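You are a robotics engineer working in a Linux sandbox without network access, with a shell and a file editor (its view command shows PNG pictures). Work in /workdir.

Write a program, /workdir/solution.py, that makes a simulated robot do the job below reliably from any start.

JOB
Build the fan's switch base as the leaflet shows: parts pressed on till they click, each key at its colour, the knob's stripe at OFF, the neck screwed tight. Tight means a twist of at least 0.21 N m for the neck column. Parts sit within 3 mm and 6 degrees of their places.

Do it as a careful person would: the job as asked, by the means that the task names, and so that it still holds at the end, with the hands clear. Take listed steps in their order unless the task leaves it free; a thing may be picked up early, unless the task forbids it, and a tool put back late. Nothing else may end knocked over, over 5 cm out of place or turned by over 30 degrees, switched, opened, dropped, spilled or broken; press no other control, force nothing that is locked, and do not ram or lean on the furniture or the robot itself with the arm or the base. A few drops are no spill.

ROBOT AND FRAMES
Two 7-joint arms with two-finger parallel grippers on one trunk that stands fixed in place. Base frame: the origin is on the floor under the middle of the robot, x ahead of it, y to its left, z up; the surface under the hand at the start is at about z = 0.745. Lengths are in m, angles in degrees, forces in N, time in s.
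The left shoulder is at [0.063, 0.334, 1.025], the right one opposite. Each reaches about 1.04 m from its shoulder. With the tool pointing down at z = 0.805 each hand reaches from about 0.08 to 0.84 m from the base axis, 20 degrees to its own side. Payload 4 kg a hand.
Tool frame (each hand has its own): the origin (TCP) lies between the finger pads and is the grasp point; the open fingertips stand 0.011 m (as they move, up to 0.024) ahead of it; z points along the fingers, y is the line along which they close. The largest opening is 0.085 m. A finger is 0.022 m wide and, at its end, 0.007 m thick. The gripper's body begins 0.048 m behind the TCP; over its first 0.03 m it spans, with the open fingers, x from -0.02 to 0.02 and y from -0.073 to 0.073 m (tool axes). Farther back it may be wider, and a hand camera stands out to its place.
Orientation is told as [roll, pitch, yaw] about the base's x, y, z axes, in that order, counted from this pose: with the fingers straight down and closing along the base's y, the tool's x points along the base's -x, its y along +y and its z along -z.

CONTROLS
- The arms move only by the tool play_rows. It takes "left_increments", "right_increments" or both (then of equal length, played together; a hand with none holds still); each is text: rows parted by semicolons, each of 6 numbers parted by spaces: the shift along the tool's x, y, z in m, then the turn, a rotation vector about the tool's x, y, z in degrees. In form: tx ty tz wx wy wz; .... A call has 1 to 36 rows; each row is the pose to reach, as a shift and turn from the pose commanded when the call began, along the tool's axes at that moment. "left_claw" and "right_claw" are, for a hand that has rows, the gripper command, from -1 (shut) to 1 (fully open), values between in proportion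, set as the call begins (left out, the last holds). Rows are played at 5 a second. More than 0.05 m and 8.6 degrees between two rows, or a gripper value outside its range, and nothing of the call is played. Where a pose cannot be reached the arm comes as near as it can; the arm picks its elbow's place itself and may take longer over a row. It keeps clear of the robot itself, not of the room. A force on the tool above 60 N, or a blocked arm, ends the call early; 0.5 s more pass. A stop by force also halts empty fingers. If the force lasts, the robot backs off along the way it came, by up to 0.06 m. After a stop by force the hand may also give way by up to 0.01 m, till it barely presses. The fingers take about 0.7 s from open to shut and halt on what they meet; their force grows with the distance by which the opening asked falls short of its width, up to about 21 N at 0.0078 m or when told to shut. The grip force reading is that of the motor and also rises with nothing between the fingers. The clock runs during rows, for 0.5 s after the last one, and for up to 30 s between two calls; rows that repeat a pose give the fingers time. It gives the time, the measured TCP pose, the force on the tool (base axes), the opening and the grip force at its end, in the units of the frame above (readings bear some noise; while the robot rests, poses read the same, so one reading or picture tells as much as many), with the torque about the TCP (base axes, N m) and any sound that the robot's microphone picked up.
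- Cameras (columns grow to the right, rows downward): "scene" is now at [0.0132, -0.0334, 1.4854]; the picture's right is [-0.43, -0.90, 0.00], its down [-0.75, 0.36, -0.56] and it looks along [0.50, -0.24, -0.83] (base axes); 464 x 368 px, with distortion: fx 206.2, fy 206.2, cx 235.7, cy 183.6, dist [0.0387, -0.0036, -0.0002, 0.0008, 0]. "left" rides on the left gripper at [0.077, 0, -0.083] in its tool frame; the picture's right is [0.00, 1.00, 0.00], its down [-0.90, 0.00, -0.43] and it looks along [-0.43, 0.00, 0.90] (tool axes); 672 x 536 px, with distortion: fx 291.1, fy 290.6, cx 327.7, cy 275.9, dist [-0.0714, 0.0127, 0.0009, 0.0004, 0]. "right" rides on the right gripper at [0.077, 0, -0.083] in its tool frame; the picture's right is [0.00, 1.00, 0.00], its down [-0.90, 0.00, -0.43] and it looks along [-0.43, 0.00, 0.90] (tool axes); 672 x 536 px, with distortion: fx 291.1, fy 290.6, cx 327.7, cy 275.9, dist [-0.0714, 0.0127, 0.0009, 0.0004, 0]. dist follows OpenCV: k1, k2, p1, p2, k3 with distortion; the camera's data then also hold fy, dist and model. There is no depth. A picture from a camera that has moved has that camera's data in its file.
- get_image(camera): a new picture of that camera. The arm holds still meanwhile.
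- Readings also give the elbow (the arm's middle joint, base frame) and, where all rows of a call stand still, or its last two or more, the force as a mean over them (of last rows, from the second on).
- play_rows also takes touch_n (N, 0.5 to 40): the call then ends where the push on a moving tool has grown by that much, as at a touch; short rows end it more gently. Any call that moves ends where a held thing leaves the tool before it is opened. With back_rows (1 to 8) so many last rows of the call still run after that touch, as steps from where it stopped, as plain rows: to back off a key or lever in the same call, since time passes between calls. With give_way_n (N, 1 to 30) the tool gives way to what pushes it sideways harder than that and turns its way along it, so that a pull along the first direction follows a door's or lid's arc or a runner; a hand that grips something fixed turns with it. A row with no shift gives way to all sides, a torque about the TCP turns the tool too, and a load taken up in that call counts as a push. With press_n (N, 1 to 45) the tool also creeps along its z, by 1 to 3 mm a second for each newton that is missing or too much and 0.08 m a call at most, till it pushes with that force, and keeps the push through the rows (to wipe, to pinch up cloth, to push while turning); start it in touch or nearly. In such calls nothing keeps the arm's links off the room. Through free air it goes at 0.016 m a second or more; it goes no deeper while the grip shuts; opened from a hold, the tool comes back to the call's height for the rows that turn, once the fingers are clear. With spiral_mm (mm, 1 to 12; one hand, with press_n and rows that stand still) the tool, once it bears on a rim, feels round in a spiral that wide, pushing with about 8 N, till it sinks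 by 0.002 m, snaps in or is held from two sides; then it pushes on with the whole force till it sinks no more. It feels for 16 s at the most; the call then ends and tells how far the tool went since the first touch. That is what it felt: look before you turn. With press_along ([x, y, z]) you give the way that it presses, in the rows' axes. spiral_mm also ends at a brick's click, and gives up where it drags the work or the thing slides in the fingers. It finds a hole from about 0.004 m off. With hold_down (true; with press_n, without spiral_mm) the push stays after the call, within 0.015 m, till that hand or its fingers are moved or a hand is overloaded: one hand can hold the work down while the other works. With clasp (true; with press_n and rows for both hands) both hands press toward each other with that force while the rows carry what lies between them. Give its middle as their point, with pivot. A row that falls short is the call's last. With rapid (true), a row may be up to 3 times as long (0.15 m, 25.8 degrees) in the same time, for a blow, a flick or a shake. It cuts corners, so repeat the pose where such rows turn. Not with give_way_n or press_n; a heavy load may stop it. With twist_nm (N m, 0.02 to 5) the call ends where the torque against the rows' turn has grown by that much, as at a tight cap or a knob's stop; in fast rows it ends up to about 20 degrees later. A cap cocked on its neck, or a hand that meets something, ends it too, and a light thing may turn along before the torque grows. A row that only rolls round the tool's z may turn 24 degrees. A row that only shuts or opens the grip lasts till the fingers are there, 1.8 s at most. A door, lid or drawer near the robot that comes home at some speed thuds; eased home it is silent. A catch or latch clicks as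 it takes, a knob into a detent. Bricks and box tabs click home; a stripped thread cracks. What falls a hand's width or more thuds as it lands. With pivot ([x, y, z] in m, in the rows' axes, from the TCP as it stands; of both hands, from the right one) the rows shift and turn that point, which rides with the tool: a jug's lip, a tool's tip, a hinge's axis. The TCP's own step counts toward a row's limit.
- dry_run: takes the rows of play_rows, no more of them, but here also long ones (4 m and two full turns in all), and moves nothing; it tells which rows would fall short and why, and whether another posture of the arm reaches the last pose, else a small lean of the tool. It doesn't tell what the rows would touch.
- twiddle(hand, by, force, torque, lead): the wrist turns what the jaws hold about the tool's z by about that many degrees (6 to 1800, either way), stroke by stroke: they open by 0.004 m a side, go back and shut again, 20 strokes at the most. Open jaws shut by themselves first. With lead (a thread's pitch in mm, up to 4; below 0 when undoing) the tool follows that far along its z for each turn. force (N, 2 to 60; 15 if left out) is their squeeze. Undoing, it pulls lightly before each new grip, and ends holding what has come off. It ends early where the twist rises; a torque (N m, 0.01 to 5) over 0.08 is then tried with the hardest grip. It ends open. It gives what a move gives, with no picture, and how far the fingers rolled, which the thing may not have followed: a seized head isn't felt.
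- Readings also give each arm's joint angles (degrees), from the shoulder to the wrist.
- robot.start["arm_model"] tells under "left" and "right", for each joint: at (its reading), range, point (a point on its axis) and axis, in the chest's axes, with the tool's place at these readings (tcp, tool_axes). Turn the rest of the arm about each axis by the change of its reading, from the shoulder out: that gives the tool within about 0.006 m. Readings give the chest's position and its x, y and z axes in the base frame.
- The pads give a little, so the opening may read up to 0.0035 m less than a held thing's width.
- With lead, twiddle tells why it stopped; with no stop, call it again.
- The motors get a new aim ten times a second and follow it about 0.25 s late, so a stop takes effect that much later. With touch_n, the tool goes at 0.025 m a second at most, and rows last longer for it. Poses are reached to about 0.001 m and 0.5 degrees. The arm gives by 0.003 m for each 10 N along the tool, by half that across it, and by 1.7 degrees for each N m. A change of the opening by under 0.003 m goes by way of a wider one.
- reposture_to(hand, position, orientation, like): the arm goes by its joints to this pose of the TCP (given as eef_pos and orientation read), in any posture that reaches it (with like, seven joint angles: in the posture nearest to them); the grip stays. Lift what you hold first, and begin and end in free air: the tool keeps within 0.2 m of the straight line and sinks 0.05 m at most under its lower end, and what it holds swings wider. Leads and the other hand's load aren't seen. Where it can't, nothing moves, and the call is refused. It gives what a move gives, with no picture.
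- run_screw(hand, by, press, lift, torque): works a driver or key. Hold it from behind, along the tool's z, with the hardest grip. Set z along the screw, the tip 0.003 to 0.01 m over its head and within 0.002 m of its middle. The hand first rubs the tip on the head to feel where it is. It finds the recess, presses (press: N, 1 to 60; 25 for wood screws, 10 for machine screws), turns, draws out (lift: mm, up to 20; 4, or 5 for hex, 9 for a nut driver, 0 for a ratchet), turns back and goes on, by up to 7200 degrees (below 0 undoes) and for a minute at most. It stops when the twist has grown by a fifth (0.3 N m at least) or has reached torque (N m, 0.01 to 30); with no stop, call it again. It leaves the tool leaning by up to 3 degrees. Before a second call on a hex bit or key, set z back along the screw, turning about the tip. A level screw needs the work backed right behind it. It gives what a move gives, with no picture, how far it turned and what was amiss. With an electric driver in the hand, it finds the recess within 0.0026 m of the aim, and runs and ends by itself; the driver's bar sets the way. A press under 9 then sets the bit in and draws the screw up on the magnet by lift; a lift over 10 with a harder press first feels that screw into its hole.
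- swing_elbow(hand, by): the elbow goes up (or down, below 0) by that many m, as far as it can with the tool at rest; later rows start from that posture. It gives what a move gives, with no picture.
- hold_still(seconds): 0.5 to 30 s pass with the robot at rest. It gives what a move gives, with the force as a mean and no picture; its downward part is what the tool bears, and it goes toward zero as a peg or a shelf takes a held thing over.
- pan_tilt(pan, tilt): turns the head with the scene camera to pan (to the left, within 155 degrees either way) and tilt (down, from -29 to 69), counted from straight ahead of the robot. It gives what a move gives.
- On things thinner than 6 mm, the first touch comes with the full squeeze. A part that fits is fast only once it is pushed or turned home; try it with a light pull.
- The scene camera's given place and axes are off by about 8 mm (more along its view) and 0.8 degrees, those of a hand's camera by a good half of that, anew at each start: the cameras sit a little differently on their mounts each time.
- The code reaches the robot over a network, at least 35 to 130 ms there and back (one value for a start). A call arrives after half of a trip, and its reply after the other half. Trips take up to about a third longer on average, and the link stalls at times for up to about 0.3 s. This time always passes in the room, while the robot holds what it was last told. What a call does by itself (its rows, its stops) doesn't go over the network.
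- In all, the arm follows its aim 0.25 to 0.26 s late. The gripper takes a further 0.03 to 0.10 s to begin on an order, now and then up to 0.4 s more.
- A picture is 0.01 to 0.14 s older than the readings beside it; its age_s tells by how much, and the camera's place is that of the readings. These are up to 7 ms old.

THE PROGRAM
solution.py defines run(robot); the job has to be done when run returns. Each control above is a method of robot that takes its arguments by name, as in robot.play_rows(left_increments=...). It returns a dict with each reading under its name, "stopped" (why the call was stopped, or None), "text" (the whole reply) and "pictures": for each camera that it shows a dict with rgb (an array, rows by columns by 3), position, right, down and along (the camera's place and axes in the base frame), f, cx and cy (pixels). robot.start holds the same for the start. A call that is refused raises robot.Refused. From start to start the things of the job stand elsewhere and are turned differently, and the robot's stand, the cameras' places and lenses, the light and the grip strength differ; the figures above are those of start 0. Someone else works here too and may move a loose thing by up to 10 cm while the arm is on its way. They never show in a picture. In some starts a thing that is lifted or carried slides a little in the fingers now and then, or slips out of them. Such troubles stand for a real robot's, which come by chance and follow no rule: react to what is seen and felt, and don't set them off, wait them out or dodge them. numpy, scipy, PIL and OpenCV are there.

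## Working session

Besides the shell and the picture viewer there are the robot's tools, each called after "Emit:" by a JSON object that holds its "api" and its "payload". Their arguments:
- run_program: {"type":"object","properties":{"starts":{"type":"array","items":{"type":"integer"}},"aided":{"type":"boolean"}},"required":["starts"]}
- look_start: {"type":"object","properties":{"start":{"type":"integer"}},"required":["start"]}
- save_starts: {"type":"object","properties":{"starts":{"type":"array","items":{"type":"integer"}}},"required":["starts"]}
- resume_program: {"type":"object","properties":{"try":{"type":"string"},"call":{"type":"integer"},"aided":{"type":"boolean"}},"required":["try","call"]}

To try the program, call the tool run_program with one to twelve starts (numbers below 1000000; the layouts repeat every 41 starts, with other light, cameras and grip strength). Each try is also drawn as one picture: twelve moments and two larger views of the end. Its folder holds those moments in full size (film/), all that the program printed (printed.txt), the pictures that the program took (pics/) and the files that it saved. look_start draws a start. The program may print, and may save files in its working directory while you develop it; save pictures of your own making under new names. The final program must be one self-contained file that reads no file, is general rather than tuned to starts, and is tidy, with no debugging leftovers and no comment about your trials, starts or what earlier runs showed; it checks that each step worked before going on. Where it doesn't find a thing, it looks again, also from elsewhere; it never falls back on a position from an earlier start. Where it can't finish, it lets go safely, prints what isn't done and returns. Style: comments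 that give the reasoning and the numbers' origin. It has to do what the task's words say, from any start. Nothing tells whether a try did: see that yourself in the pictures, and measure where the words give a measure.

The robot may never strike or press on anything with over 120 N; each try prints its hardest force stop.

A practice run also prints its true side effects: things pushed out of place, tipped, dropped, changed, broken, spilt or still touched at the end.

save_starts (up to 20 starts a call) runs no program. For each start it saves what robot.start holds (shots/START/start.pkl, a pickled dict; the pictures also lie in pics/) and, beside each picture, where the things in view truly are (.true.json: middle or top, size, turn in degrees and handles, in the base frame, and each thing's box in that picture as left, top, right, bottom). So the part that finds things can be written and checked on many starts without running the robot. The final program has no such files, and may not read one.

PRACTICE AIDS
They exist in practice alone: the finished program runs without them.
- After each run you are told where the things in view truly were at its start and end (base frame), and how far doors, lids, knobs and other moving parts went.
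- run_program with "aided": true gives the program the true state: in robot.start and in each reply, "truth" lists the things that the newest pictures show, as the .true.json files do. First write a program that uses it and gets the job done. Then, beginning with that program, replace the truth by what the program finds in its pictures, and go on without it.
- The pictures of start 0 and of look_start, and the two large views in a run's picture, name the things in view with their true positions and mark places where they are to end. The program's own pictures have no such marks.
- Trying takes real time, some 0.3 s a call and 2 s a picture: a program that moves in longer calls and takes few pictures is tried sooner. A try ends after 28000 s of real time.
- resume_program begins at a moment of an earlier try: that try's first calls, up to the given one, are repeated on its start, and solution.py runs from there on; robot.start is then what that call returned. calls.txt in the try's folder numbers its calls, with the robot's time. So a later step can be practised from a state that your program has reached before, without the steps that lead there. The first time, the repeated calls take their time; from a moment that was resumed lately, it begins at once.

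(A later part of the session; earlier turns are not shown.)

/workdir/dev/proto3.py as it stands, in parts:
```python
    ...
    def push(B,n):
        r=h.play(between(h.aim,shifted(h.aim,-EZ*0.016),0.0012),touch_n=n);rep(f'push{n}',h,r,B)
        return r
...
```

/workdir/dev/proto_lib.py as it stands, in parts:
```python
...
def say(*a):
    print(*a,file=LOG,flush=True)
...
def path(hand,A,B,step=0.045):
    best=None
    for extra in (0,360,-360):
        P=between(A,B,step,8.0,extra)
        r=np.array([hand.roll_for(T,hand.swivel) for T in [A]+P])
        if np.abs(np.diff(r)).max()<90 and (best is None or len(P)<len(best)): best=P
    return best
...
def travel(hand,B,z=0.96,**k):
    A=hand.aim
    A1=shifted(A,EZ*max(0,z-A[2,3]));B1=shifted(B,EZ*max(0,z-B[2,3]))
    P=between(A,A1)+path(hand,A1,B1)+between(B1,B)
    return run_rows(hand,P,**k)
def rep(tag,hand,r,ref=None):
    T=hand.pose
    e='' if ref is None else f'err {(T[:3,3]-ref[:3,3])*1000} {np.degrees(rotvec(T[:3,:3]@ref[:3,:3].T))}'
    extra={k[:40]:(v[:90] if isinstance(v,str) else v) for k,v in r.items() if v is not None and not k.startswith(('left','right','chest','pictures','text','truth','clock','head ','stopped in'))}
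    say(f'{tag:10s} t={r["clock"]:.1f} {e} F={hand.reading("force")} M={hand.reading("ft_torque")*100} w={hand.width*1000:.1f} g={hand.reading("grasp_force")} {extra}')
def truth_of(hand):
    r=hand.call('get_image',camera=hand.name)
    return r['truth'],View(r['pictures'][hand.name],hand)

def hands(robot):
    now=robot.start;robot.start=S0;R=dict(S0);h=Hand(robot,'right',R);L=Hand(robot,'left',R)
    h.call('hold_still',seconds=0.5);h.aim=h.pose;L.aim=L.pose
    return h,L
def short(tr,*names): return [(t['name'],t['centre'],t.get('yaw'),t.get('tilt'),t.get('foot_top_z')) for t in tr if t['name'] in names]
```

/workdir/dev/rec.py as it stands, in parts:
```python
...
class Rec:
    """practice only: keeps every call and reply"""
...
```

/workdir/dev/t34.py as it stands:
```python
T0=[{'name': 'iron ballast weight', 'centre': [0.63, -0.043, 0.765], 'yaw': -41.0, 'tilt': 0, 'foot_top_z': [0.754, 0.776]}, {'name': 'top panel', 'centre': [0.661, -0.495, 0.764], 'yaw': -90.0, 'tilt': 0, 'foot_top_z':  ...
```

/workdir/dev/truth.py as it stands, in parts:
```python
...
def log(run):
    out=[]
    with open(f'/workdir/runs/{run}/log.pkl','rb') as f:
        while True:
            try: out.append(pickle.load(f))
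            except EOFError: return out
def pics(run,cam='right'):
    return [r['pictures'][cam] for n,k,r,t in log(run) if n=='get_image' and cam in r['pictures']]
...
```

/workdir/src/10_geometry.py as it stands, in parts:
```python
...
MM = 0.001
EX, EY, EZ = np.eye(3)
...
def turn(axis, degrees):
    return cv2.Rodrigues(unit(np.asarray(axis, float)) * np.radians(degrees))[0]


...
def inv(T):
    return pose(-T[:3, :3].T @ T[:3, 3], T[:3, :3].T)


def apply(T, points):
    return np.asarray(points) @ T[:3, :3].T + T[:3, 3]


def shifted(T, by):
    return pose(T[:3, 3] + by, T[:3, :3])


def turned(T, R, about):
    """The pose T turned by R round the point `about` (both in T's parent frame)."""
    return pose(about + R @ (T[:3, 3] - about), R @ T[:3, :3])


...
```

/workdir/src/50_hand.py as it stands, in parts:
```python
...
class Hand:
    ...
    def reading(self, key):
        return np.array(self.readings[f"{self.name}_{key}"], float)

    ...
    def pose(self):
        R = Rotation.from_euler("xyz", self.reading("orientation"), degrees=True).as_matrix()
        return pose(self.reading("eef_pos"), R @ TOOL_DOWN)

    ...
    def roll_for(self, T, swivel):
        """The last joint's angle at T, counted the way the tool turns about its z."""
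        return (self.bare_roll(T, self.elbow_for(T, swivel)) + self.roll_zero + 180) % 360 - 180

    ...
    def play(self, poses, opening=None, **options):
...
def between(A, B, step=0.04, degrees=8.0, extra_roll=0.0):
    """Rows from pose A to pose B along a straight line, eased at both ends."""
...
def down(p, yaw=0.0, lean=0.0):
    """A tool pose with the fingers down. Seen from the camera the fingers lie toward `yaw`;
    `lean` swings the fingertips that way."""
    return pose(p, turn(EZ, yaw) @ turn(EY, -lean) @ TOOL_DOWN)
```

```bash
cd /workdir; cat runs/012_start34/steps.txt | cut -c1-330 | grep -v "^right_\|^left_\|^$"
```

```text
push8      t=370.6 err [ 0.4  0.  -0.1] [0. 0. 0.] F=[-0.6 -0.3  1.1] M=[-1. -3. -1.] w=27.8 g=23.0 {'stopped': 'stopped in row 7 (right hand): the force on the tool changed by as much as was asked; the '}
push14     t=373.1 err [ 0.5  0.2 -1.3] [-0.3 -0.2  0. ] F=[0.7 0.4 1.1] M=[ 2.  2. -4.] w=27.8 g=23.3 {'stopped': 'stopped in row 10 (right hand): the force on the tool changed by as much as was asked; the', 'heard': 'snap, pop'}
pull       t=374.8 err [0.9 0.  0.8] [-0.1  0.3 -0. ] F=[ 0.5 -0.9 -0.1] M=[-1. -1.  3.] w=27.8 g=22.9 {'stopped': 'stopped in row 6 (right hand): the force on the tool changed by as much as was asked; the '}
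[('speed key', [0.566, -0.237, 0.807], -89.0, 1, [0.8, 0.814]), ('speed key', [0.552, -0.398, 0.761], 160.0, 0, [0.754, 0.768])]
push14     t=377.6 err [ 0.8  0.3 -1.1] [-0.2  0.3 -0. ] F=[-1.3 -0.5  0.8] M=[-10.   1.   1.] w=27.8 g=22.4 {'stopped': 'stopped in row 11 (right hand): the force on the tool changed by as much as was asked; the'}
open       t=378.5 err [ 0.   0.1 -1.5] [ 0.2  0.  -0.1] F=[-0.4 -0.5 -0.5] M=[4. 1. 0.] w=34.3 g=0.2 {}
up         t=380.1 err [-0.9  0.1 68.6] [0.2 0.  0. ] F=[ 0.5 -0.1 -0.3] M=[ 1. -2.  2.] w=34.3 g=0.0 {}
== {'name': 'timer knob', 'centre': [0.549, -0.146, 0.762], 'yaw': -72.0, 'tilt': 0, 'foot_top_z': [0.754, 0.771]}
down       t=388.5 err [ 0.2 -0.2 -0.1] [-0.3  0.3  0.1] F=[ 0.8 -0.3 -0.7] M=[ 2.  1. -1.] w=52.6 g=0.1 {}
shut       t=389.7 err [0.6 0.2 0. ] [-0.3  0.3  0.1] F=[0.  0.3 0.6] M=[ 1.  5. -2.] w=31.8 g=22.6 {}
over       t=393.4 err [ 0.5 -0.5 21.5] [-0.2 -0.   0.2] F=[ 0.2  0.  -0.2] M=[-2.  0.  1.] w=31.8 g=22.9 {}
[('timer knob', [0.633, -0.337, 0.826], -89.0, 0, [0.817, 0.834])]
touch      t=395.6 err [1.1 0.1 8.6] [-0.3  0.1  0.2] F=[-0.2 -0.5  0.5] M=[-4. -1. -1.] w=31.8 g=23.0 {'stopped': 'stopped in row 8 (right hand): the force on the tool changed by as much as was asked; the '}
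spiral8    t=398.8 err [-0.2 -0.3 -0.5] [-0.4  0.3  0.1] F=[ 0.8 -0.6  0.8] M=[-1. -5.  0.] w=31.8 g=22.6 {'stopped': 'stopped in row 6 (right hand): it sank and bears again, or is held from two sides; the com', 'the right tool went since the first touc': [-0.001, -0.0003, -0.0088], 'heard': 'snap'}
push8      t=400.7 err [-0.2 -0.3 -0.5] [-0.4  0.3  0.1] F=[-0.1 -0.3  0.1] M=[1. 1. 1.] w=31.8 g=22.7 {'stopped': 'stopped in row 7 (right hand): the force on the tool changed by as much as was asked; the '}
push14     t=403.1 err [-0.2 -0.3 -0.5] [-0.4  0.3  0.1] F=[ 0.9 -0.3  0.9] M=[ 0. -2.  0.] w=31.8 g=22.6 {'stopped': 'stopped in row 10 (right hand): the force on the tool changed by as much as was asked; the'}
push22     t=406.8 err [-0.1 -0.4 -5.8] [-0.4  0.2  0.1] F=[-6.8  0.4 18.7] M=[ 2. 16. -1.] w=31.8 g=23.1 {}
pull       t=409.0 err [-0.1 -0.4 -5.7] [-0.4  0.2  0.1] F=[-4.1  0.1 10.2] M=[2. 2. 1.] w=31.8 g=22.4 {}
[('timer knob', [0.632, -0.337, 0.803], -89.0, 0, [0.795, 0.812])]
push14     t=411.8 err [ 0.  -0.4 -6.1] [-0.4  0.2  0.1] F=[-1.3  0.   0.2] M=[ 1. -4. -3.] w=31.8 g=22.5 {'stopped': 'stopped in row 11 (right hand): the force on the tool changed by as much as was asked; the'}
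open       t=412.7 err [ 0.3 -0.3 -7. ] [-0.4  0.2  0.1] F=[-0.3 -0.1  0.8] M=[ 0. -4.  0.] w=38.2 g=0.0 {}
up         t=414.2 err [ 0.1 -1.3 64.2] [-0.4  0.2  0.1] F=[-0.3  1.1 -0.1] M=[0. 5. 0.] w=38.2 g=0.2 {}
shut       t=422.8 err [0.1 0.3 0.5] [-0.   0.1  0. ] F=[0.7 0.4 0.2] M=[0. 1. 0.] w=15.9 g=22.3 {}
set        t=427.5 err [0.5 0.5 0.5] [-0.   0.1  0. ] F=[ 0.5 -0.7  0.4] M=[-5. -1. -2.] w=15.9 g=22.3 {'stopped': 'stopped in row 6 (right hand): the force on the tool changed by as much as was asked; the '}
== {'name': 'lamp lens', 'centre': [0.551, -0.029, 0.761], 'size': [0.016, 0.016, 0.015], 'yaw': -129.0, 'tilt': 0, 'foot_top_z': [0.754, 0.769]}
down       t=434.8 err [-0.4  0.3  1.3] [ 0.1 -0.1 -0.1] F=[-0.2  0.2 -0.3] M=[-4.  2.  1.] w=35.9 g=0.0 {}
shut       t=436.0 err [-0.6  0.2  1.2] [ 0.1 -0.1 -0.1] F=[-0.4  0.3  0.5] M=[ 4.  0. -1.] w=16.3 g=22.6 {}
over       t=439.8 err [-0.5 -0.  21. ] [-0.2 -0.  -0.1] F=[-0.6 -0.5  0.1] M=[6. 0. 2.] w=16.3 g=23.3 {}
[('lamp lens', [0.63, -0.228, 0.821], -90.0, 4, [0.813, 0.829])]
touch      t=442.1 err [-0.2  0.3  5.7] [-0.2 -0.  -0.1] F=[-0.1 -0.1  0.5] M=[-1.  2.  1.] w=16.3 g=22.4 {'stopped': 'stopped in row 9 (right hand): the force on the tool changed by as much as was asked; the '}
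spiral8    t=444.3 err [ 0.4 -0.3  0.2] [-0.1  0.1 -0.1] F=[ 0.8 -1.   0.5] M=[ 1.  4. -3.] w=16.0 g=22.7 {'stopped': 'stopped in row 6 (right hand): it sank and bears again, or is held from two sides; the com', 'the right tool went since the first touc': [0.0006, -0.0003, -0.0009], 'heard': 'snap'}
push8      t=446.0 err [ 0.4 -0.3  0.2] [-0.1  0.1 -0.1] F=[ 1.  -0.2  0.2] M=[ 0.  2. -1.] w=16.0 g=22.7 {'stopped': 'stopped in row 6 (right hand): the force on the tool changed by as much as was asked; the '}
push14     t=448.4 err [ 0.6 -0.3  0. ] [-0.1 -0.  -0.1] F=[-0.2 -0.9 -0.9] M=[-1.  1. -1.] w=16.0 g=23.2 {'stopped': 'stopped in row 9 (right hand): the force on the tool changed by as much as was asked; the '}
push22     t=452.0 err [ 0.7 -0.1 -3.3] [-0.1 -0.  -0.1] F=[-7.6 -2.2 19.6] M=[-3. 19.  1.] w=16.0 g=22.4 {}
pull       t=454.1 err [ 0.7 -0.1 -3.3] [-0.1 -0.1 -0.1] F=[-1.9  0.3  8.7] M=[ 2.  7. -2.] w=16.0 g=22.2 {}
[('lamp lens', [0.631, -0.229, 0.801], -90.0, 0, [0.793, 0.808])]
push14     t=456.8 err [ 0.7 -0.1 -3.3] [-0.1 -0.  -0.1] F=[0.4 0.2 0.9] M=[ 2. -3. -3.] w=16.0 g=22.3 {'stopped': 'stopped in row 10 (right hand): the force on the tool changed by as much as was asked; the'}
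open       t=458.1 err [ 0.4 -0.3 -3.5] [-0.1 -0.  -0.1] F=[0.7 0.1 0.1] M=[-1. -2.  0.] w=21.9 g=0.1 {}
up         t=459.7 err [ 0.9 -1.  66. ] [-0.1 -0.  -0.1] F=[0.  0.6 0.2] M=[ 0. -3. -1.] w=21.9 g=0.1 {}
== {'name': 'speed key', 'centre': [0.478, -0.439, 0.761], 'yaw': 78.0, 'tilt': 0, 'foot_top_z': [0.754, 0.768]}
down       t=468.9 err [-0.4  1.  -0.4] [0.  0.  0.1] F=[-0.9  0.2 -0.1] M=[ 0.  6. -2.] w=47.8 g=0.1 {}
shut       t=470.1 err [-0.4  0.9 -0.5] [0.  0.  0.1] F=[-0.5  0.   1. ] M=[1. 0. 3.] w=27.7 g=22.7 {}
over       t=478.4 err [-1.8  0.8 20. ] [ 0.  -0.1 -0.2] F=[ 0.2 -0.4 -0.4] M=[ 1.  0. -1.] w=27.7 g=22.5 {}
[('speed key', [0.566, -0.237, 0.805], -89.0, 0, [0.798, 0.812]), ('speed key', [0.552, -0.398, 0.761], 160.0, 0, [0.754, 0.768])]
touch      t=481.2 err [-0.6  0.2 -0.7] [ 0.  -0.1 -0.2] F=[ 0.1 -0.3  1.3] M=[0. 0. 0.] w=27.7 g=22.9 {'stopped': 'stopped in row 10 (right hand): the force on the tool changed by as much as was asked; the', 'heard': 'snap'}
press14    t=483.0 err [ 0.   0.2 -1.1] [-0.1 -0.3 -0.2] F=[-4.5 -1.1 14.1] M=[-2. 10. -1.] w=27.7 g=23.0 {}
s: [-4.4, 42.7, -18.8, 90.6, 16.9, 49.2, 69.9]
right joints allow a turn about the tool's z of: [310.0, -140.0]
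chest position: [-0.0004, 0.0002, 1.0249]
chest axes: [[1.0, 0.0, 0.0003], [0.0, 1.0, -0.0001], [-0.0003, 0.0001, 1.0]]
head pan, tilt: [-28.9, 56.1]
still      t=484.0 err [ 0.3  0.3 -1.1] [-0.1 -0.3 -0.2] F=[-3.7 -1.5 14.1] M=[-3.  5. -1.] w=27.7 g=23.2 {}
zero       t=485.0 err [ 0.3  0.3 -1.1] [-0.1 -0.4 -0.2] F=[-2.5 -1.3 14.8] M=[-3.  5. -3.] w=27.7 g=23.2 {}
+3         t=485.9 err [ 0.3  0.3 -1.1] [-0.1 -0.3 -0.2] F=[-1.3 -1.3  9.4] M=[-3.  6. -1.] w=27.7 g=23.1 {}
+3         t=486.9 err [ 0.2  0.2 -1. ] [ 0.  -0.2 -0.2] F=[ 0.6 -0.4  4.5] M=[-1. -2.  5.] w=27.7 g=22.7 {}
+3         t=487.8 err [-0.3  0.4 -0.1] [-0.1 -0.1 -0.2] F=[ 0.  -1.4  0.3] M=[-3. -1.  0.] w=27.7 g=22.4 {}
open       t=488.8 err [0.1 0.9 0.4] [-0.1 -0.1 -0.2] F=[ 0.4  0.2 -0.6] M=[-1. -1.  0.] w=34.1 g=0.0 {}
up         t=490.3 err [ 0.2  0.4 70.7] [-0.1 -0.1 -0.2] F=[-0.1 -0.3  0.2] M=[4. 2. 1.] w=34.1 g=0.1 {}
[{'name': 'top panel', 'centre': [0.612, -0.281, 0.794], 'size': [0.177, 0.157, 0.021], 'yaw': -89.0, 'tilt': 0, 'foot_top_z': [0.784, 0.805]}, {'name': 'key switch block', 'centre': [0.569, -0.281, 0.785], 'size': [0.116, 0.02, 0.041], 'yaw': -89.0, 'tilt': 0, 'foot_top_z': [0.764, 0.805]}, {'name': 'neck column', 'centre': [0.
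```

```bash
cd /workdir
python - <<'E'
import sys; sys.path.insert(0,'dev')
from truth import *
for run in ('011_start34','012_start34'):
  for i,(n,k,r,t) in enumerate(log(run)):
    if n=='get_image':
        print(run,i,[(t['name'][:9],t['centre'],t['yaw'],t['tilt'],t['foot_top_z']) for t in r['truth'] if t['name'] in('key switch block',) or (t['name']=='speed key' and t['centre'][2]>0.79)])
L=log('012_start34')
print(L[3][2]['text'][-400:])
P=pics('012_start34')
cv2.imwrite('dev/v1.png',np.vstack([np.hstack([p['rgb'][::-1,::-1,::-1] for p in P[i:i+3]]) for i in (0,4)]))
E
```

```text
011_start34 10 [('key switc', [0.569, -0.28, 0.785], -89.0, 0, [0.764, 0.805])]
011_start34 15 [('key switc', [0.569, -0.28, 0.785], -89.0, 0, [0.764, 0.805])]
011_start34 18 [('key switc', [0.569, -0.28, 0.785], -89.0, 0, [0.764, 0.805])]
011_start34 22 [('key switc', [0.569, -0.281, 0.785], -89.0, 0, [0.764, 0.805])]
011_start34 24 [('key switc', [0.569, -0.281, 0.785], -89.0, 0, [0.764, 0.805])]
011_start34 26 [('key switc', [0.569, -0.281, 0.785], -89.0, 0, [0.764, 0.805])]
011_start34 33 [('key switc', [0.569, -0.281, 0.785], -89.0, 0, [0.764, 0.805]), ('speed key', [0.531, -0.582, 0.822], -141.0, 0, [0.815, 0.829])]
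011_start34 35 [('key switc', [0.569, -0.281, 0.785], -89.0, 0, [0.764, 0.805]), ('speed key', [0.566, -0.236, 0.831], -89.0, 0, [0.824, 0.838])]
011_start34 41 [('key switc', [0.569, -0.281, 0.784], -89.0, 0, [0.764, 0.805]), ('speed key', [0.566, -0.237, 0.805], -89.0, 0, [0.798, 0.812])]
011_start34 45 [('key switc', [0.569, -0.281, 0.784], -89.0, 0, [0.764, 0.805]), ('speed key', [0.565, -0.237, 0.805], -89.0, 0, [0.798, 0.812])]
011_start34 51 [('key switc', [0.569, -0.281, 0.784], -89.0, 0, [0.764, 0.805]), ('speed key', [0.565, -0.237, 0.805], -89.0, 0, [0.798, 0.812])]
011_start34 53 [('key switc', [0.569, -0.281, 0.784], -89.0, 0, [0.764, 0.805]), ('speed key', [0.565, -0.237, 0.805], -89.0, 0, [0.798, 0.812])]
012_start34 5 [('key switc', [0.569, -0.281, 0.786], -89.0, 1, [0.766, 0.807]), ('speed key', [0.566, -0.237, 0.807], -89.0, 1, [0.8, 0.814])]
012_start34 14 [('key switc', [0.569, -0.281, 0.784], -89.0, 0, [0.764, 0.805])]
012_start34 21 [('key switc', [0.569, -0.281, 0.784], -89.0, 0, [0.764, 0.805]), ('speed key', [0.566, -0.237, 0.805], -89.0, 0, [0.798, 0.812])]
012_start34 33 [('key switc', [0.569, -0.281, 0.784], -89.0, 0, [0.764, 0.805]), ('speed key', [0.566, -0.237, 0.805], -89.0, 0, [0.798, 0.812])]
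012_start34 38 [('key switc', [0.569, -0.281, 0.784], -89.0, 0, [0.764, 0.805]), ('speed key', [0.566, -0.237, 0.805], -89.0, 0, [0.798, 0.812])]
012_start34 45 [('key switc', [0.569, -0.281, 0.784], -89.0, 0, [0.764, 0.805]), ('speed key', [0.566, -0.237, 0.805], -89.0, 0, [0.798, 0.812])]
012_start34 55 [('key switc', [0.569, -0.281, 0.784], -89.0, 0, [0.764, 0.805]), ('speed key', [0.566, -0.237, 0.805], -89.0, 0, [0.798, 0.812]), ('speed key', [0.564, -0.266, 0.826], -90.0, 1, [0.819, 0.834])]
012_start34 66 [('key switc', [0.569, -0.281, 0.785], -89.0, 0, [0.764, 0.805]), ('speed key', [0.566, -0.238, 0.805], -89.0, 0, [0.798, 0.812]), ('speed key', [0.566, -0.266, 0.805], -89.0, 0, [0.798, 0.812])]
49, -0.348, 1.3318]
right joints allow a turn about the tool's z of: [300.0, -140.0]
chest position: [-0.0001, 0.0001, 1.0249]
chest axes: [[1.0, 0.0, 0.0], [0.0, 1.0, 0.0], [0.0, 0.0, 1.0]]
head pan, tilt: [-28.9, 56.1]
heard: snap, pop
stopped in row 10 (right hand): the force on the tool changed by as much as was asked; the commanded pose now lies on the row's line, as far along as the tool got
```

View /workdir/dev/v1.png

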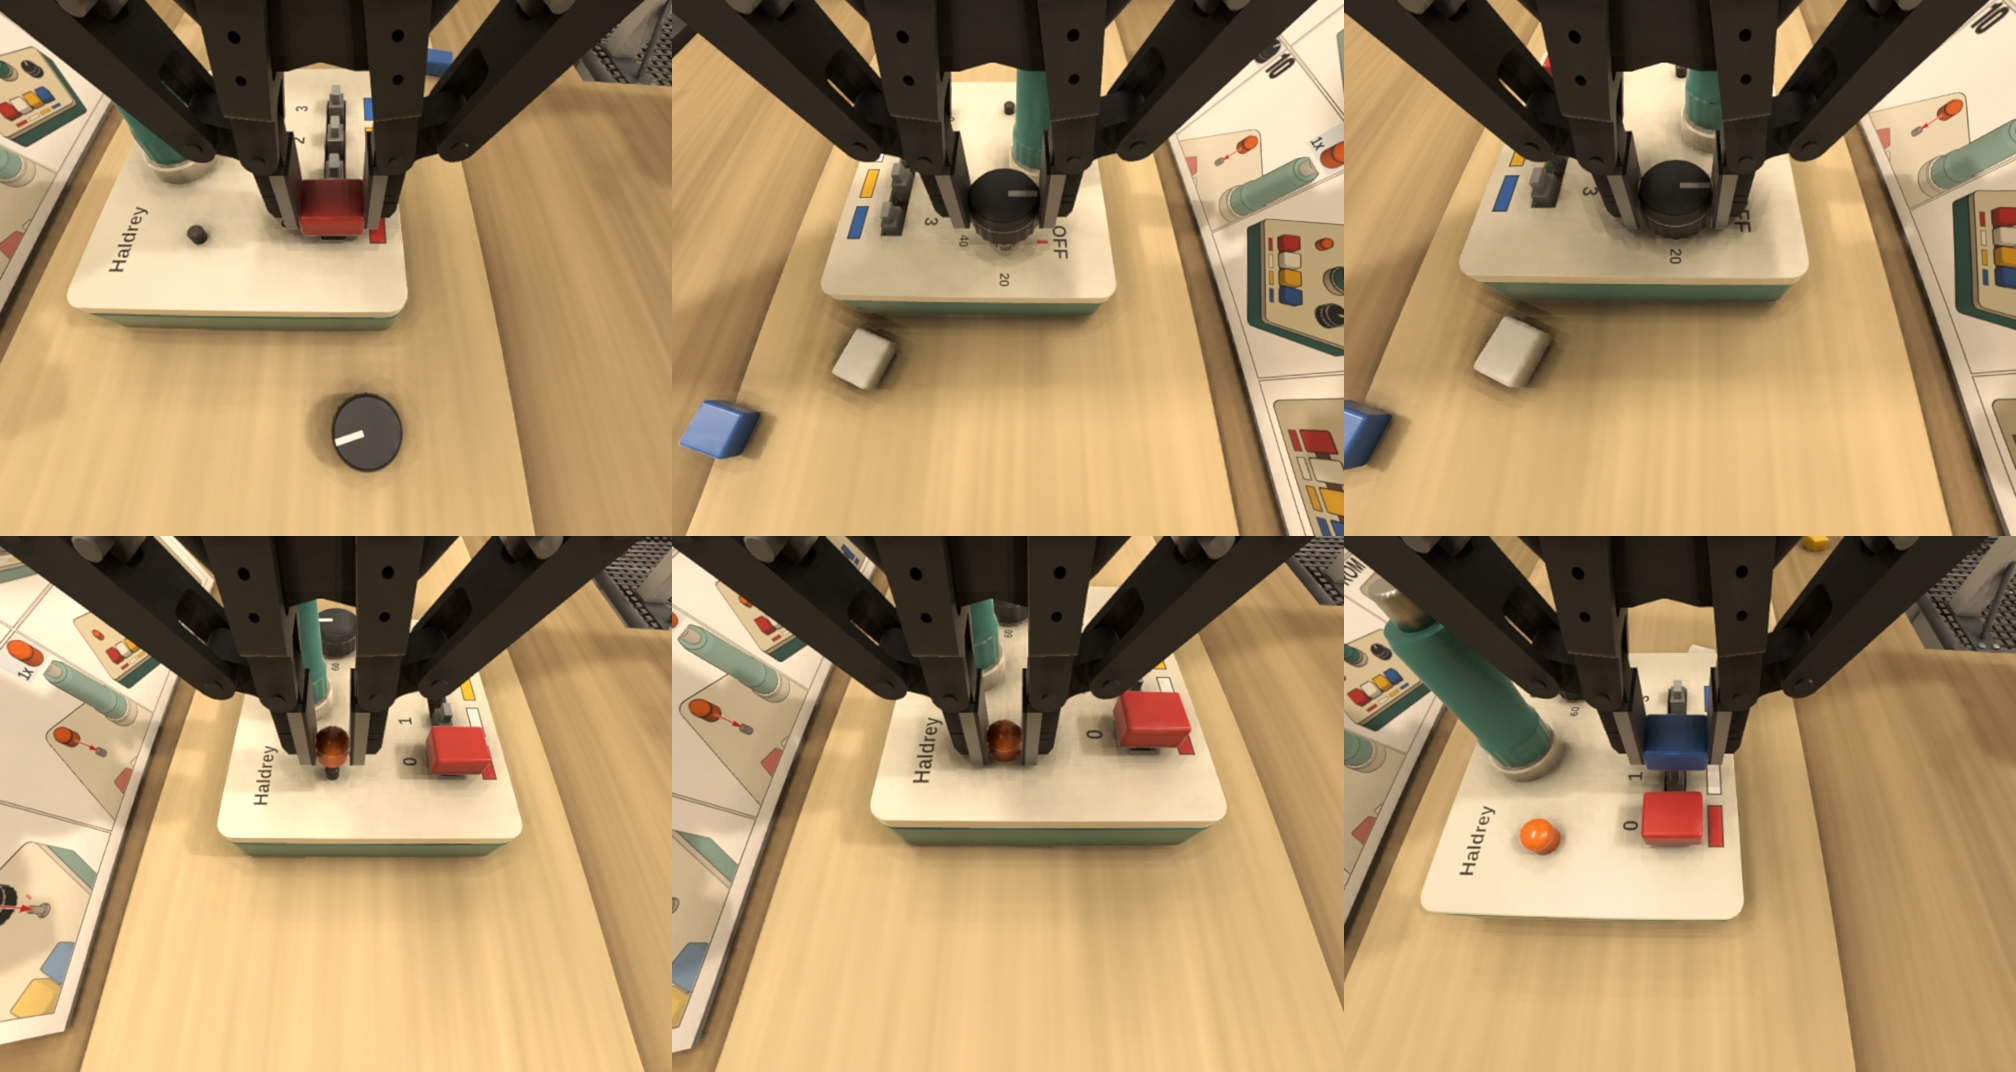

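```bash
cd /workdir; cat > dev/proto4.py <<'E'
def run(robot):
    robot=Rec(robot);h,L=hands(robot)
    F=pose([0.6112,-0.2806,0.754],turn(EZ,-89))
    B=h.pose
    def ramp(forces,until,**k):
        for n in forces:
            r=h.play([h.aim]*4,press_n=n,**k);rep(f'press{n}',h,r,B);say('      mean',r.get('right_mean force'))
            if until in r.get('heard',''): return True
    def pull():
        r=h.play(between(h.aim,shifted(h.aim,EZ*0.02),0.0012),touch_n=3 );rep('unload',h,r,B)
    def state():
        tr,v=truth_of(h);say(short(tr,'key switch block'),[t for t in short(tr,'speed key') if t[1][2]>0.79])
    ramp((5,7,8,9,10,11,12,14),'snap',give_way_n=1);state()
    r=h.play([h.aim],opening=0.036);r=h.play(between(h.aim,shifted(h.aim,EZ*0.05),0.02),opening=0.036);h.aim=h.pose
    def over(x,z):
        T=pose(apply(F,[x*MM,-0.045,z*MM+0.024]),B[:3,:3])
        h.play(between(h.aim,shifted(T,EZ*0.03),0.03),opening=0)
        r=h.play(between(h.aim,shifted(T,EZ*0.004),0.02));r=h.play(between(h.aim,shifted(T,-EZ*0.004),0.001),touch_n=1.5);rep('on',h,r,T)
    def off():
        r=h.play(between(h.aim,shifted(h.aim,EZ*0.04),0.02));rep('off',h,r,B);h.aim=h.pose
    for i in range(2):
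        over(14.5,51);ramp((5,8,11,14,18,24),'snap');off();state()
        over(-43.5,58);ramp((8,10,12,14,16,19,22,26),'pop',**({'give_way_n':1} if i else {}));off();state()
E
cat src/00_head.py src/10_geometry.py src/30_view.py src/50_hand.py dev/rec.py dev/proto_lib.py dev/t34.py dev/s34.py dev/proto4.py > solution.py
```

```text
(no output)
```

Emit:
{"api": "resume_program", "payload": {"try": "011_start34", "call": 118, "aided": true}}

```text
start 34: the program ran to its end; ended at 411 s after 37 calls; force stops 0; side effects: none; picture: runs/013_start34/film.png
truly, at the start (base frame, m): iron ballast weight middle [0.63, -0.043, 0.765], turned -41.0 degrees; top panel middle [0.661, -0.495, 0.764], turned -90.0 degrees; capacitor middle [0.736, -0.358, 0.766], turned 3.0 degrees; key switch block middle [0.504, 0.051, 0.774], turned 152.0 degrees; clockwork timer middle [0.43, -0.117, 0.765], turned -75.0 degrees; neck column middle [0.666, 0.065, 0.796], turned 121.0 degrees; speed key middle [0.531, -0.583, 0.761], turned -141.0 degrees; speed key middle [0.552, -0.398, 0.761], turned 160.0 degrees; speed key middle [0.395, -0.657, 0.752], turned 18.0 degrees; speed key middle [0.478, -0.439, 0.761], turned 78.0 degrees; timer knob middle [0.549, -0.146, 0.762], turned -72.0 degrees; lamp lens middle [0.733, 0.031, 0.761], turned -130.0 degrees; desk fan foot middle [0.613, -0.28, 0.785], turned -90.0 degrees; switch parts board middle [0.613, -0.28, 0.749], turned -90.0 degrees; yellow t-shirt middle [0.561, 0.258, 0.777], its own corners (two of the hem, then the upper outer ends) [[0.54, 0.315, 0.746], [0.587, 0.265, 0.746], [0.551, 0.152, 0.749], [0.525, 0.23, 0.746]], the middle of its top edge [0.528, 0.243, 0.804], 18% lying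 open
truly, at the end (base frame, m): top panel middle [0.612, -0.281, 0.794], turned -89.0 degrees; key switch block middle [0.569, -0.281, 0.784], turned -90.0 degrees; neck column middle [0.651, -0.28, 0.847], turned -101.0 degrees; speed key middle [0.566, -0.238, 0.805], turned -89.0 degrees; speed key middle [0.552, -0.398, 0.761], turned 160.0 degrees; speed key middle [0.395, -0.657, 0.752], turned 18.0 degrees; speed key middle [0.478, -0.439, 0.761], turned 78.0 degrees; timer knob middle [0.549, -0.146, 0.762], turned -72.0 degrees; desk fan foot middle [0.611, -0.281, 0.785], turned -89.0 degrees; switch parts board middle [0.613, -0.28, 0.749], turned -90.0 degrees; switch base leaflet middle [0.872, -0.303, 0.878], turned -88.0 degrees; yellow t-shirt middle [0.561, 0.258, 0.777], its own corners (two of the hem, then the upper outer ends) [[0.54, 0.315, 0.746], [0.587, 0.265, 0.746], [0.551, 0.152, 0.749], [0.525, 0.23, 0.746]], the middle of its top edge [0.528, 0.243, 0.804], 18% lying open
```

```bash
cd /workdir; cat runs/013_start34/steps.txt | cut -c1-260 | sed 's/stopped in row [0-9]* (right hand): the force on the tool changed.*; the/touch/' | paste -sd'\n' | sed ':a;N;$!ba;s/\n      mean/ mean/g'
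```

```text
press5     t=370.0 err [ 0.5  0.1 -0.2] [ 0.  -0.1  0. ] F=[-1.1 -1.5  5.1] M=[-1.  2. -3.] w=27.8 g=23.0 {} mean [-0.87, -0.37, 4.29]
press7     t=371.4 err [ 0.5  0.  -0.3] [ 0.  -0.3  0. ] F=[0.5 0.4 5.5] M=[ 0. -2.  1.] w=27.8 g=22.4 {} mean [-1.05, -0.5, 6.97]
press8     t=372.7 err [ 0.5  0.  -0.3] [ 0.  -0.3  0. ] F=[-0.5 -0.7  9.1] M=[-1.  3. -1.] w=27.8 g=22.3 {} mean [-0.72, -0.34, 7.23]
press9     t=374.1 err [ 0.  -0.1 -1.3] [-0.1 -0.3  0. ] F=[-0.8 -0.7  8.6] M=[-16.   3.  -3.] w=27.8 g=22.3 {'heard': 'snap, pop'} mean [-1.07, -0.13, 9.05]
[('key switch block', [0.569, -0.281, 0.784], -89.0, 0, [0.764, 0.805])] [('speed key', [0.566, -0.238, 0.805], -89.0, 0, [0.798, 0.812])]
on         t=381.0 err [ 1.6  0.7 -0.1] [-0.   0.1 -0. ] F=[0.3 0.5 1.1] M=[0. 2. 2.] w=0.0 g=17.1 {'stopped': 'touch '}
press5     t=382.4 err [  2.8 -57.    4.4] [-0.1 -0.   0. ] F=[-0.5  0.1  4.8] M=[-3.  3. -1.] w=0.0 g=16.6 {'heard': 'snap'} mean [-0.92, -1.03, 4.77]
off        t=383.7 err [  1.8 -56.9  42.3] [-0.   0.1 -0. ] F=[0.1 0.2 0.3] M=[-2.  0. -4.] w=0.0 g=17.3 {}
[('key switch block', [0.569, -0.281, 0.785], -89.0, 0, [0.764, 0.805])] [('speed key', [0.566, -0.238, 0.805], -89.0, 0, [0.798, 0.812])]
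on         t=387.8 err [ 0.3 -0.1  0.1] [-0.   0.1 -0. ] F=[-0.7 -0.1  0.5] M=[-1.  2.  3.] w=0.0 g=17.2 {'stopped': 'touch '}
press8     t=389.2 err [ 0.6  0.6 11.3] [ 0.  -0.1  0. ] F=[-0.7 -1.7  7.4] M=[-4.  3.  0.] w=0.0 g=13.2 {'heard': 'pop'} mean [-0.5, -1.08, 6.54]
off        t=390.6 err [-0.3  1.  46.6] [0.1 0.  0.1] F=[-0.1  0.3  0.1] M=[ 2. -5.  0.] w=0.0 g=16.7 {}
[('key switch block', [0.569, -0.281, 0.784], -89.0, 0, [0.764, 0.805])] [('speed key', [0.566, -0.238, 0.805], -89.0, 0, [0.798, 0.812])]
on         t=395.0 err [ 0.8 -0.1  0.1] [-0.  -0.   0.1] F=[ 0.  -1.6  0.3] M=[ 3.  0. -1.] w=0.0 g=16.7 {'stopped': 'touch ', 'heard': 'snap'}
press5     t=396.4 err [  2.1 -57.6   4.5] [-0.  -0.   0.1] F=[-1.2 -0.2  5.7] M=[-1.  6.  1.] w=0.0 g=16.7 {} mean [-1.4, -0.54, 4.45]
press8     t=397.7 err [  2.2 -57.6   4.5] [-0.  -0.   0.1] F=[-3.4 -0.3  9.2] M=[0. 6. 0.] w=0.0 g=17.0 {} mean [-2.45, -0.51, 7.84]
press11    t=399.1 err [  2.2 -57.6   4.5] [-0.  -0.   0.1] F=[-3.  -0.9 10.7] M=[-1.  7.  1.] w=0.0 g=17.0 {} mean [-3.44, -0.57, 10.32]
press14    t=400.4 err [  2.2 -57.6   4.5] [-0.  -0.   0.1] F=[-3.7 -0.3 13. ] M=[-5. 14. -1.] w=0.0 g=17.0 {} mean [-4.07, -0.76, 13.24]
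press18    t=401.8 err [  2.2 -57.6   4.4] [ 0.  -0.1  0.1] F=[-6.4 -2.1 18.6] M=[ 0. 15.  4.] w=0.0 g=13.1 {} mean [-5.72, -1.1, 17.33]
press24    t=403.1 err [  2.3 -57.6   4.4] [-0.1 -0.1  0.1] F=[-7.3 -1.6 24.7] M=[-2. 22.  1.] w=0.0 g=12.9 {} mean [-7.22, -1.11, 23.39]
off        t=404.6 err [  1.4 -58.5  31.4] [-0.  -0.   0.1] F=[-0.9 -0.3  0.7] M=[-3.  1.  2.] w=0.0 g=17.3 {}
[('key switch block', [0.569, -0.281, 0.785], -89.0, 0, [0.764, 0.805])] [('speed key', [0.566, -0.238, 0.805], -89.0, 0, [0.798, 0.812])]
on         t=408.7 err [1. 1. 0.] [-0.  -0.   0.1] F=[-0.3 -0.9 -0.2] M=[ 0. -1.  1.] w=0.0 g=13.4 {'stopped': 'touch '}
press8     t=410.1 err [ 1.5  1.6 11.2] [ 0.  -0.2  0.1] F=[-1.5 -0.7  9. ] M=[-3.  4.  4.] w=0.0 g=13.1 {'heard': 'pop'} mean [-1.45, -0.8, 7.04]
off        t=411.4 err [ 1.   1.3 46.1] [-0.  -0.   0.1] F=[ 0.1 -0.7  0.2] M=[ 2. -2.  0.] w=0.0 g=17.1 {}
[('key switch block', [0.569, -0.281, 0.784], -90.0, 0, [0.764, 0.805])] [('speed key', [0.566, -0.238, 0.805], -89.0, 0, [0.798, 0.812])]
```

```bash
cd /workdir
cat > dev/proto5.py <<'E'
def run(robot):
    robot=Rec(robot);h,L=hands(robot)
    F=pose([0.6112,-0.2808,0.754],turn(EZ,-89))
    B=h.pose
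    def ramp(forces,until,**k):
        for n in forces:
            r=h.play([h.aim]*4,press_n=n,**k);say(f'  press{n}',r.get('right_mean force'),h.reading('ft_torque'),r.get('heard'),np.round(apply(inv(F),h.pose[:3,3])*1000,1))
            if until in r.get('heard',''): return True
    def over(x,z,y=-45):
        T=pose(apply(F,[x*MM,y*MM,z*MM+0.024]),B[:3,:3])
        h.play(between(h.aim,shifted(T,EZ*0.02),0.03)+between(shifted(T,EZ*0.02),shifted(T,EZ*0.004),0.02),opening=0)
        r=h.play(between(h.aim,shifted(T,-EZ*0.004),0.0005),touch_n=1.5);say('on',x,r.get('heard'),bool(r['stopped']))
    def off():
        r=h.play(between(h.aim,shifted(h.aim,EZ*0.035),0.02));h.aim=h.pose;say('off',r.get('heard'))
    def reseat():
        over(14.5,51);ramp((2,3,4,5,7,12),'snap');off()
    reseat()
    over(43.5,51);p=ramp((3,4,5,6,7,8,10,12,16,20),'pop',give_way_n=1);off()
    if p: reseat()
    over(-43.5,58);p=ramp((2,3,4,5,6,7,8,10),'pop',give_way_n=1);off()
    if p: reseat()
    over(-25,58);p=ramp((4,5,6,7,8,9,10,12,14,18),'pop',give_way_n=1);off()
    if p: reseat()
E
cat src/00_head.py src/10_geometry.py src/30_view.py src/50_hand.py dev/rec.py dev/proto_lib.py dev/t34.py dev/s34.py dev/proto5.py > solution.py; tail -2 runs/013_start34/calls.txt
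```

```text
154 411.4 s play_rows
155 411.5 s get_image
```

Emit:
{"api": "resume_program", "payload": {"try": "013_start34", "call": 155, "aided": true}}

```text
start 34: the program ran to its end; ended at 502 s after 60 calls; force stops 0; side effects: none; picture: runs/014_start34/film.png
truly, at the start (base frame, m): iron ballast weight middle [0.63, -0.043, 0.765], turned -41.0 degrees; top panel middle [0.661, -0.495, 0.764], turned -90.0 degrees; capacitor middle [0.736, -0.358, 0.766], turned 3.0 degrees; key switch block middle [0.504, 0.051, 0.774], turned 152.0 degrees; clockwork timer middle [0.43, -0.117, 0.765], turned -75.0 degrees; neck column middle [0.666, 0.065, 0.796], turned 121.0 degrees; speed key middle [0.531, -0.583, 0.761], turned -141.0 degrees; speed key middle [0.552, -0.398, 0.761], turned 160.0 degrees; speed key middle [0.395, -0.657, 0.752], turned 18.0 degrees; speed key middle [0.478, -0.439, 0.761], turned 78.0 degrees; timer knob middle [0.549, -0.146, 0.762], turned -72.0 degrees; lamp lens middle [0.733, 0.031, 0.761], turned -130.0 degrees; desk fan foot middle [0.613, -0.28, 0.785], turned -90.0 degrees; switch parts board middle [0.613, -0.28, 0.749], turned -90.0 degrees; yellow t-shirt middle [0.561, 0.258, 0.777], its own corners (two of the hem, then the upper outer ends) [[0.54, 0.315, 0.746], [0.587, 0.265, 0.746], [0.551, 0.152, 0.749], [0.525, 0.23, 0.746]], the middle of its top edge [0.528, 0.243, 0.804], 18% lying open
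truly, at the end (base frame, m): top panel middle [0.612, -0.281, 0.794], turned -89.0 degrees; key switch block middle [0.569, -0.281, 0.785], turned -90.0 degrees; clockwork timer middle [0.632, -0.333, 0.784], turned -89.0 degrees; neck column middle [0.651, -0.28, 0.847], turned -101.0 degrees; speed key middle [0.566, -0.238, 0.805], turned -89.0 degrees; speed key middle [0.552, -0.398, 0.761], turned 160.0 degrees; speed key middle [0.478, -0.439, 0.761], turned 78.0 degrees; timer knob middle [0.549, -0.146, 0.762], turned -72.0 degrees; desk fan foot middle [0.611, -0.281, 0.785], turned -89.0 degrees; switch parts board middle [0.613, -0.28, 0.749], turned -90.0 degrees; switch base leaflet middle [0.872, -0.303, 0.878], turned -88.0 degrees; yellow t-shirt middle [0.561, 0.258, 0.777], its own corners (two of the hem, then the upper outer ends) [[0.54, 0.315, 0.746], [0.587, 0.265, 0.746], [0.551, 0.152, 0.749], [0.525, 0.23, 0.746]], the middle of its top edge [0.528, 0.243, 0.804], 18% lying open
```

```bash
cd /workdir; cat runs/014_start34/steps.txt | cut -c1-260
```

```text
on 14.5 snap True
  press2 [-0.62, 0.03, 2.13] [-0.  0.  0.] None [ 15.3 -45.3  74.9]
  press3 [-0.91, -0.2, 3.2] [-0.  0.  0.] None [ 15.3 -45.3  74.9]
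  press4 [-1.11, -0.16, 4.21] [0. 0. 0.] None [ 15.3 -45.3  74.9]
  press5 [-1.26, -0.04, 4.41] [ 0.  0. -0.] None [ 15.3 -45.3  74.9]
  press7 [-2.0, -0.31, 6.56] [-0.  0. -0.] None [ 15.3 -45.3  74.8]
  press12 [-3.59, -0.54, 11.51] [0.  0.1 0. ] None [ 15.3 -45.3  74.6]
off None
on 43.5 None True
  press3 [-1.13, 0.07, 2.53] [0. 0. 0.] None [ 43.6 -44.   74.8]
  press4 [-1.37, 0.07, 4.17] [0.  0.  0.1] None [ 43.6 -43.9  74.8]
  press5 [-1.18, 0.15, 4.45] [ 0.   0.1 -0. ] None [ 43.6 -43.9  74.8]
  press6 [-0.65, 0.69, 5.87] [0. 0. 0.] None [ 43.6 -44.   74.8]
  press7 [-0.01, 0.39, 6.32] [0. 0. 0.] None [ 43.6 -44.   74.7]
  press8 [-0.56, 0.08, 8.37] [0.  0.1 0. ] None [ 43.6 -44.   74.7]
  press10 [-1.02, 0.09, 9.64] [-0.   0.1 -0. ] None [ 43.6 -44.   74.7]
  press12 [-1.85, 0.11, 11.93] [0.  0.1 0. ] None [ 43.6 -43.9  74.7]
  press16 [-1.39, -0.46, 15.21] [-0.1  0.   0. ] None [ 43.5 -44.   74.7]
  press20 [-1.39, -0.09, 18.95] [-0.   0.1  0. ] None [ 43.5 -44.   74.7]
off None
on -43.5 None True
  press2 [0.53, 0.88, 2.05] [ 0. -0.  0.] None [-44.6 -44.9  82. ]
  press3 [-0.21, 0.9, 3.3] [ 0.1 -0.  -0. ] None [-44.7 -44.8  82. ]
  press4 [-0.24, 0.69, 3.62] [ 0. -0.  0.] None [-44.7 -44.8  82. ]
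  press5 [-0.48, 0.52, 4.85] [ 0.  0. -0.] None [-44.7 -44.8  82. ]
  press6 [-0.89, 0.53, 5.82] [ 0. -0. -0.] None [-44.7 -44.8  82. ]
  press7 [-1.21, 0.67, 7.0] [ 0. -0. -0.] None [-44.7 -44.8  82. ]
  press8 [-1.04, 0.17, 7.65] [ 0.  0. -0.] None [-44.7 -44.9  81.9]
  press10 [-0.52, -0.14, 9.43] [-0.  0.  0.] pop [-44.8 -44.8  81.7]
off None
on 14.5 snap True
  press2 [-0.81, -0.01, 1.87] [ 0.  0. -0.] None [ 13.5 -44.3  74.8]
  press3 [-0.35, -0.33, 2.95] [ 0.  0. -0.] None [ 13.5 -44.3  74.8]
  press4 [-0.77, 0.01, 3.84] [-0. -0. -0.] None [ 13.5 -44.3  74.8]
  press5 [-1.03, -0.36, 4.55] [0.  0.1 0. ] None [ 13.5 -44.3  74.7]
  press7 [-1.46, -0.3, 6.78] [-0.   0.1  0. ] None [ 13.6 -44.3  74.7]
  press12 [-2.86, -0.28, 11.0] [-0.   0.1 -0. ] None [ 13.5 -44.2  74.6]
off None
on -25 None True
  press4 [-1.42, -0.11, 3.89] [0.1 0.1 0. ] None [-25.1 -45.4  82. ]
  press5 [-0.93, 0.54, 4.76] [0.  0.1 0. ] None [-24.9 -45.4  82. ]
  press6 [-1.07, 0.65, 5.64] [ 0.1  0.  -0. ] None [-24.8 -45.3  81.9]
  press7 [-1.01, -0.48, 6.9] [ 0.1 -0.  -0. ] None [-24.8 -45.3  81.9]
  press8 [-0.15, -0.23, 7.52] [ 0.1  0.  -0. ] None [-24.8 -45.3  81.9]
  press9 [-0.8, -0.08, 8.59] [0.1 0.  0. ] None [-24.9 -45.3  81.9]
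  press10 [-0.9, -0.37, 9.99] [0.1 0.  0. ] None [-25.  -45.3  81.9]
  press12 [-1.32, -0.49, 11.7] [ 0.1 -0.   0. ] None [-24.9 -45.3  81.8]
  press14 [-0.61, -0.92, 13.76] [0.1 0.1 0. ] pop [-25.1 -45.   81.7]
off None
on 14.5 None True
  press2 [-0.32, -0.44, 2.06] [ 0.  0. -0.] None [ 15.4 -46.1  74.6]
  press3 [-0.43, -0.1, 3.25] [-0.  0.  0.] snap [ 15.  -46.   74.7]
off None
```

```bash
cd /workdir
cat > dev/proto6.py <<'E'
def run(robot):
    robot=Rec(robot);h,L=hands(robot)
    keys=[t for t in T0 if t['name']=='speed key']
    F=pose([0.6112,-0.2808,0.754],turn(EZ,-89))
    def ramp(forces,until,**k):
        for n in forces:
            r=h.play([h.aim]*4,press_n=n,**k);say(f'  press{n}',r.get('right_mean force'),h.reading('ft_torque')*100,r.get('heard'),np.round(apply(inv(F),h.pose[:3,3])*1000,1))
            if until in r.get('heard',''): return True
    def state():
        tr,v=truth_of(h);say(short(tr,'key switch block'),[t for t in short(tr,'speed key') if t[1][2]>0.79])
    def over(x,z,y=-45,tilt=0):
        T=F@turned(down([x*MM,y*MM,z*MM+0.024],180),turn(EY,tilt),np.array([x,y,z])*MM)
        h.play(between(h.aim,shifted(T,EZ*0.02),0.03)+between(shifted(T,EZ*0.02),shifted(T,EZ*0.004),0.02),opening=0)
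        r=h.play(between(h.aim,shifted(T,-EZ*0.004),0.0005),touch_n=1.5);say('on',x,r.get('heard'),bool(r['stopped']),np.round(apply(inv(F),h.pose[:3,3])*1000,1))
    def off(**k):
        r=h.play(between(h.aim,shifted(h.aim,EZ*0.035),0.02),**k);h.aim=h.pose;say('off',r.get('heard'))
    def pick(t,x):
        P=pose([t['centre'][0],t['centre'][1],t['foot_top_z'][0]],turn(EZ,t['yaw']))
        B=F@down([x*MM,-0.045,0.046+0.024],180)
        A=min((P@down([0,0,0.026],y) for y in (0,180)),key=lambda T:abs(h.roll_for(T,0)))
        r=travel(h,shifted(A,EZ*0.05),z=0.92,opening=0.048)
        r=h.play(between(h.aim,A,0.02));r=h.play([A],opening=0);rep('shut',h,r,A)
        r=travel(h,shifted(B,EZ*0.012),z=0.92);rep('over',h,r,B)
        r=h.play(between(h.aim,shifted(B,-EZ*0.003),0.001),touch_n=1.5);rep('touch',h,r,B)
        if h.pose[2,3]-B[2,3]>0.003:
            r=h.play([h.aim]*6,press_n=4,spiral_mm=3);rep('spiral4',h,r,B)
    pick(keys[2],14.5);ramp((5,6,7,8,9,10,12),'snap',give_way_n=1);h.play([h.aim],opening=0.036);off();state()
    pick(keys[3],43.5);ramp((3,),'snap',give_way_n=1);h.play([h.aim],opening=0.036);off();state()
    over(26,59,tilt=-1.2);ramp((5,6,7,8,9,10,11,12,14,16,18),'snap',give_way_n=1);state();ramp((14,17,20),'pop',give_way_n=1);off();state()
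    over(43.5,58);p=ramp((6,8,10,12,16),'pop',give_way_n=1);off()
E
cat src/00_head.py src/10_geometry.py src/30_view.py src/50_hand.py dev/rec.py dev/proto_lib.py dev/t34.py dev/s34.py dev/proto6.py > solution.py; tail -1 runs/014_start34/calls.txt
```

```text
215 501.5 s play_rows
```

Emit:
{"api": "resume_program", "payload": {"try": "014_start34", "call": 215, "aided": true}}

```text
start 34: the program ran to its end; ended at 586 s after 51 calls; force stops 0; side effects: none; picture: runs/015_start34/film.png
truly, at the start (base frame, m): iron ballast weight middle [0.63, -0.043, 0.765], turned -41.0 degrees; top panel middle [0.661, -0.495, 0.764], turned -90.0 degrees; capacitor middle [0.736, -0.358, 0.766], turned 3.0 degrees; key switch block middle [0.504, 0.051, 0.774], turned 152.0 degrees; clockwork timer middle [0.43, -0.117, 0.765], turned -75.0 degrees; neck column middle [0.666, 0.065, 0.796], turned 121.0 degrees; speed key middle [0.531, -0.583, 0.761], turned -141.0 degrees; speed key middle [0.552, -0.398, 0.761], turned 160.0 degrees; speed key middle [0.395, -0.657, 0.752], turned 18.0 degrees; speed key middle [0.478, -0.439, 0.761], turned 78.0 degrees; timer knob middle [0.549, -0.146, 0.762], turned -72.0 degrees; lamp lens middle [0.733, 0.031, 0.761], turned -130.0 degrees; desk fan foot middle [0.613, -0.28, 0.785], turned -90.0 degrees; switch parts board middle [0.613, -0.28, 0.749], turned -90.0 degrees; yellow t-shirt middle [0.561, 0.258, 0.777], its own corners (two of the hem, then the upper outer ends) [[0.54, 0.315, 0.746], [0.587, 0.265, 0.746], [0.551, 0.152, 0.749], [0.525, 0.23, 0.746]], the middle of its top edge [0.528, 0.243, 0.804], 18% lying open
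truly, at the end (base frame, m): top panel middle [0.612, -0.281, 0.794], turned -89.0 degrees; key switch block middle [0.569, -0.281, 0.784], turned -90.0 degrees; clockwork timer middle [0.632, -0.333, 0.784], turned -89.0 degrees; neck column middle [0.651, -0.28, 0.847], turned -101.0 degrees; speed key middle [0.566, -0.238, 0.805], turned -89.0 degrees; speed key middle [0.552, -0.398, 0.761], turned 160.0 degrees; speed key middle [0.566, -0.296, 0.805], turned -89.0 degrees; speed key middle [0.567, -0.325, 0.805], turned 92.0 degrees; timer knob middle [0.549, -0.146, 0.762], turned -72.0 degrees; desk fan foot middle [0.611, -0.281, 0.785], turned -89.0 degrees; switch parts board middle [0.613, -0.28, 0.749], turned -90.0 degrees; switch base leaflet middle [0.872, -0.303, 0.878], turned -88.0 degrees; yellow t-shirt middle [0.561, 0.258, 0.777], its own corners (two of the hem, then the upper outer ends) [[0.54, 0.315, 0.746], [0.587, 0.265, 0.746], [0.551, 0.152, 0.749], [0.525, 0.23, 0.746]], the middle of its top edge [0.528, 0.243, 0.804], 18% lying open
```

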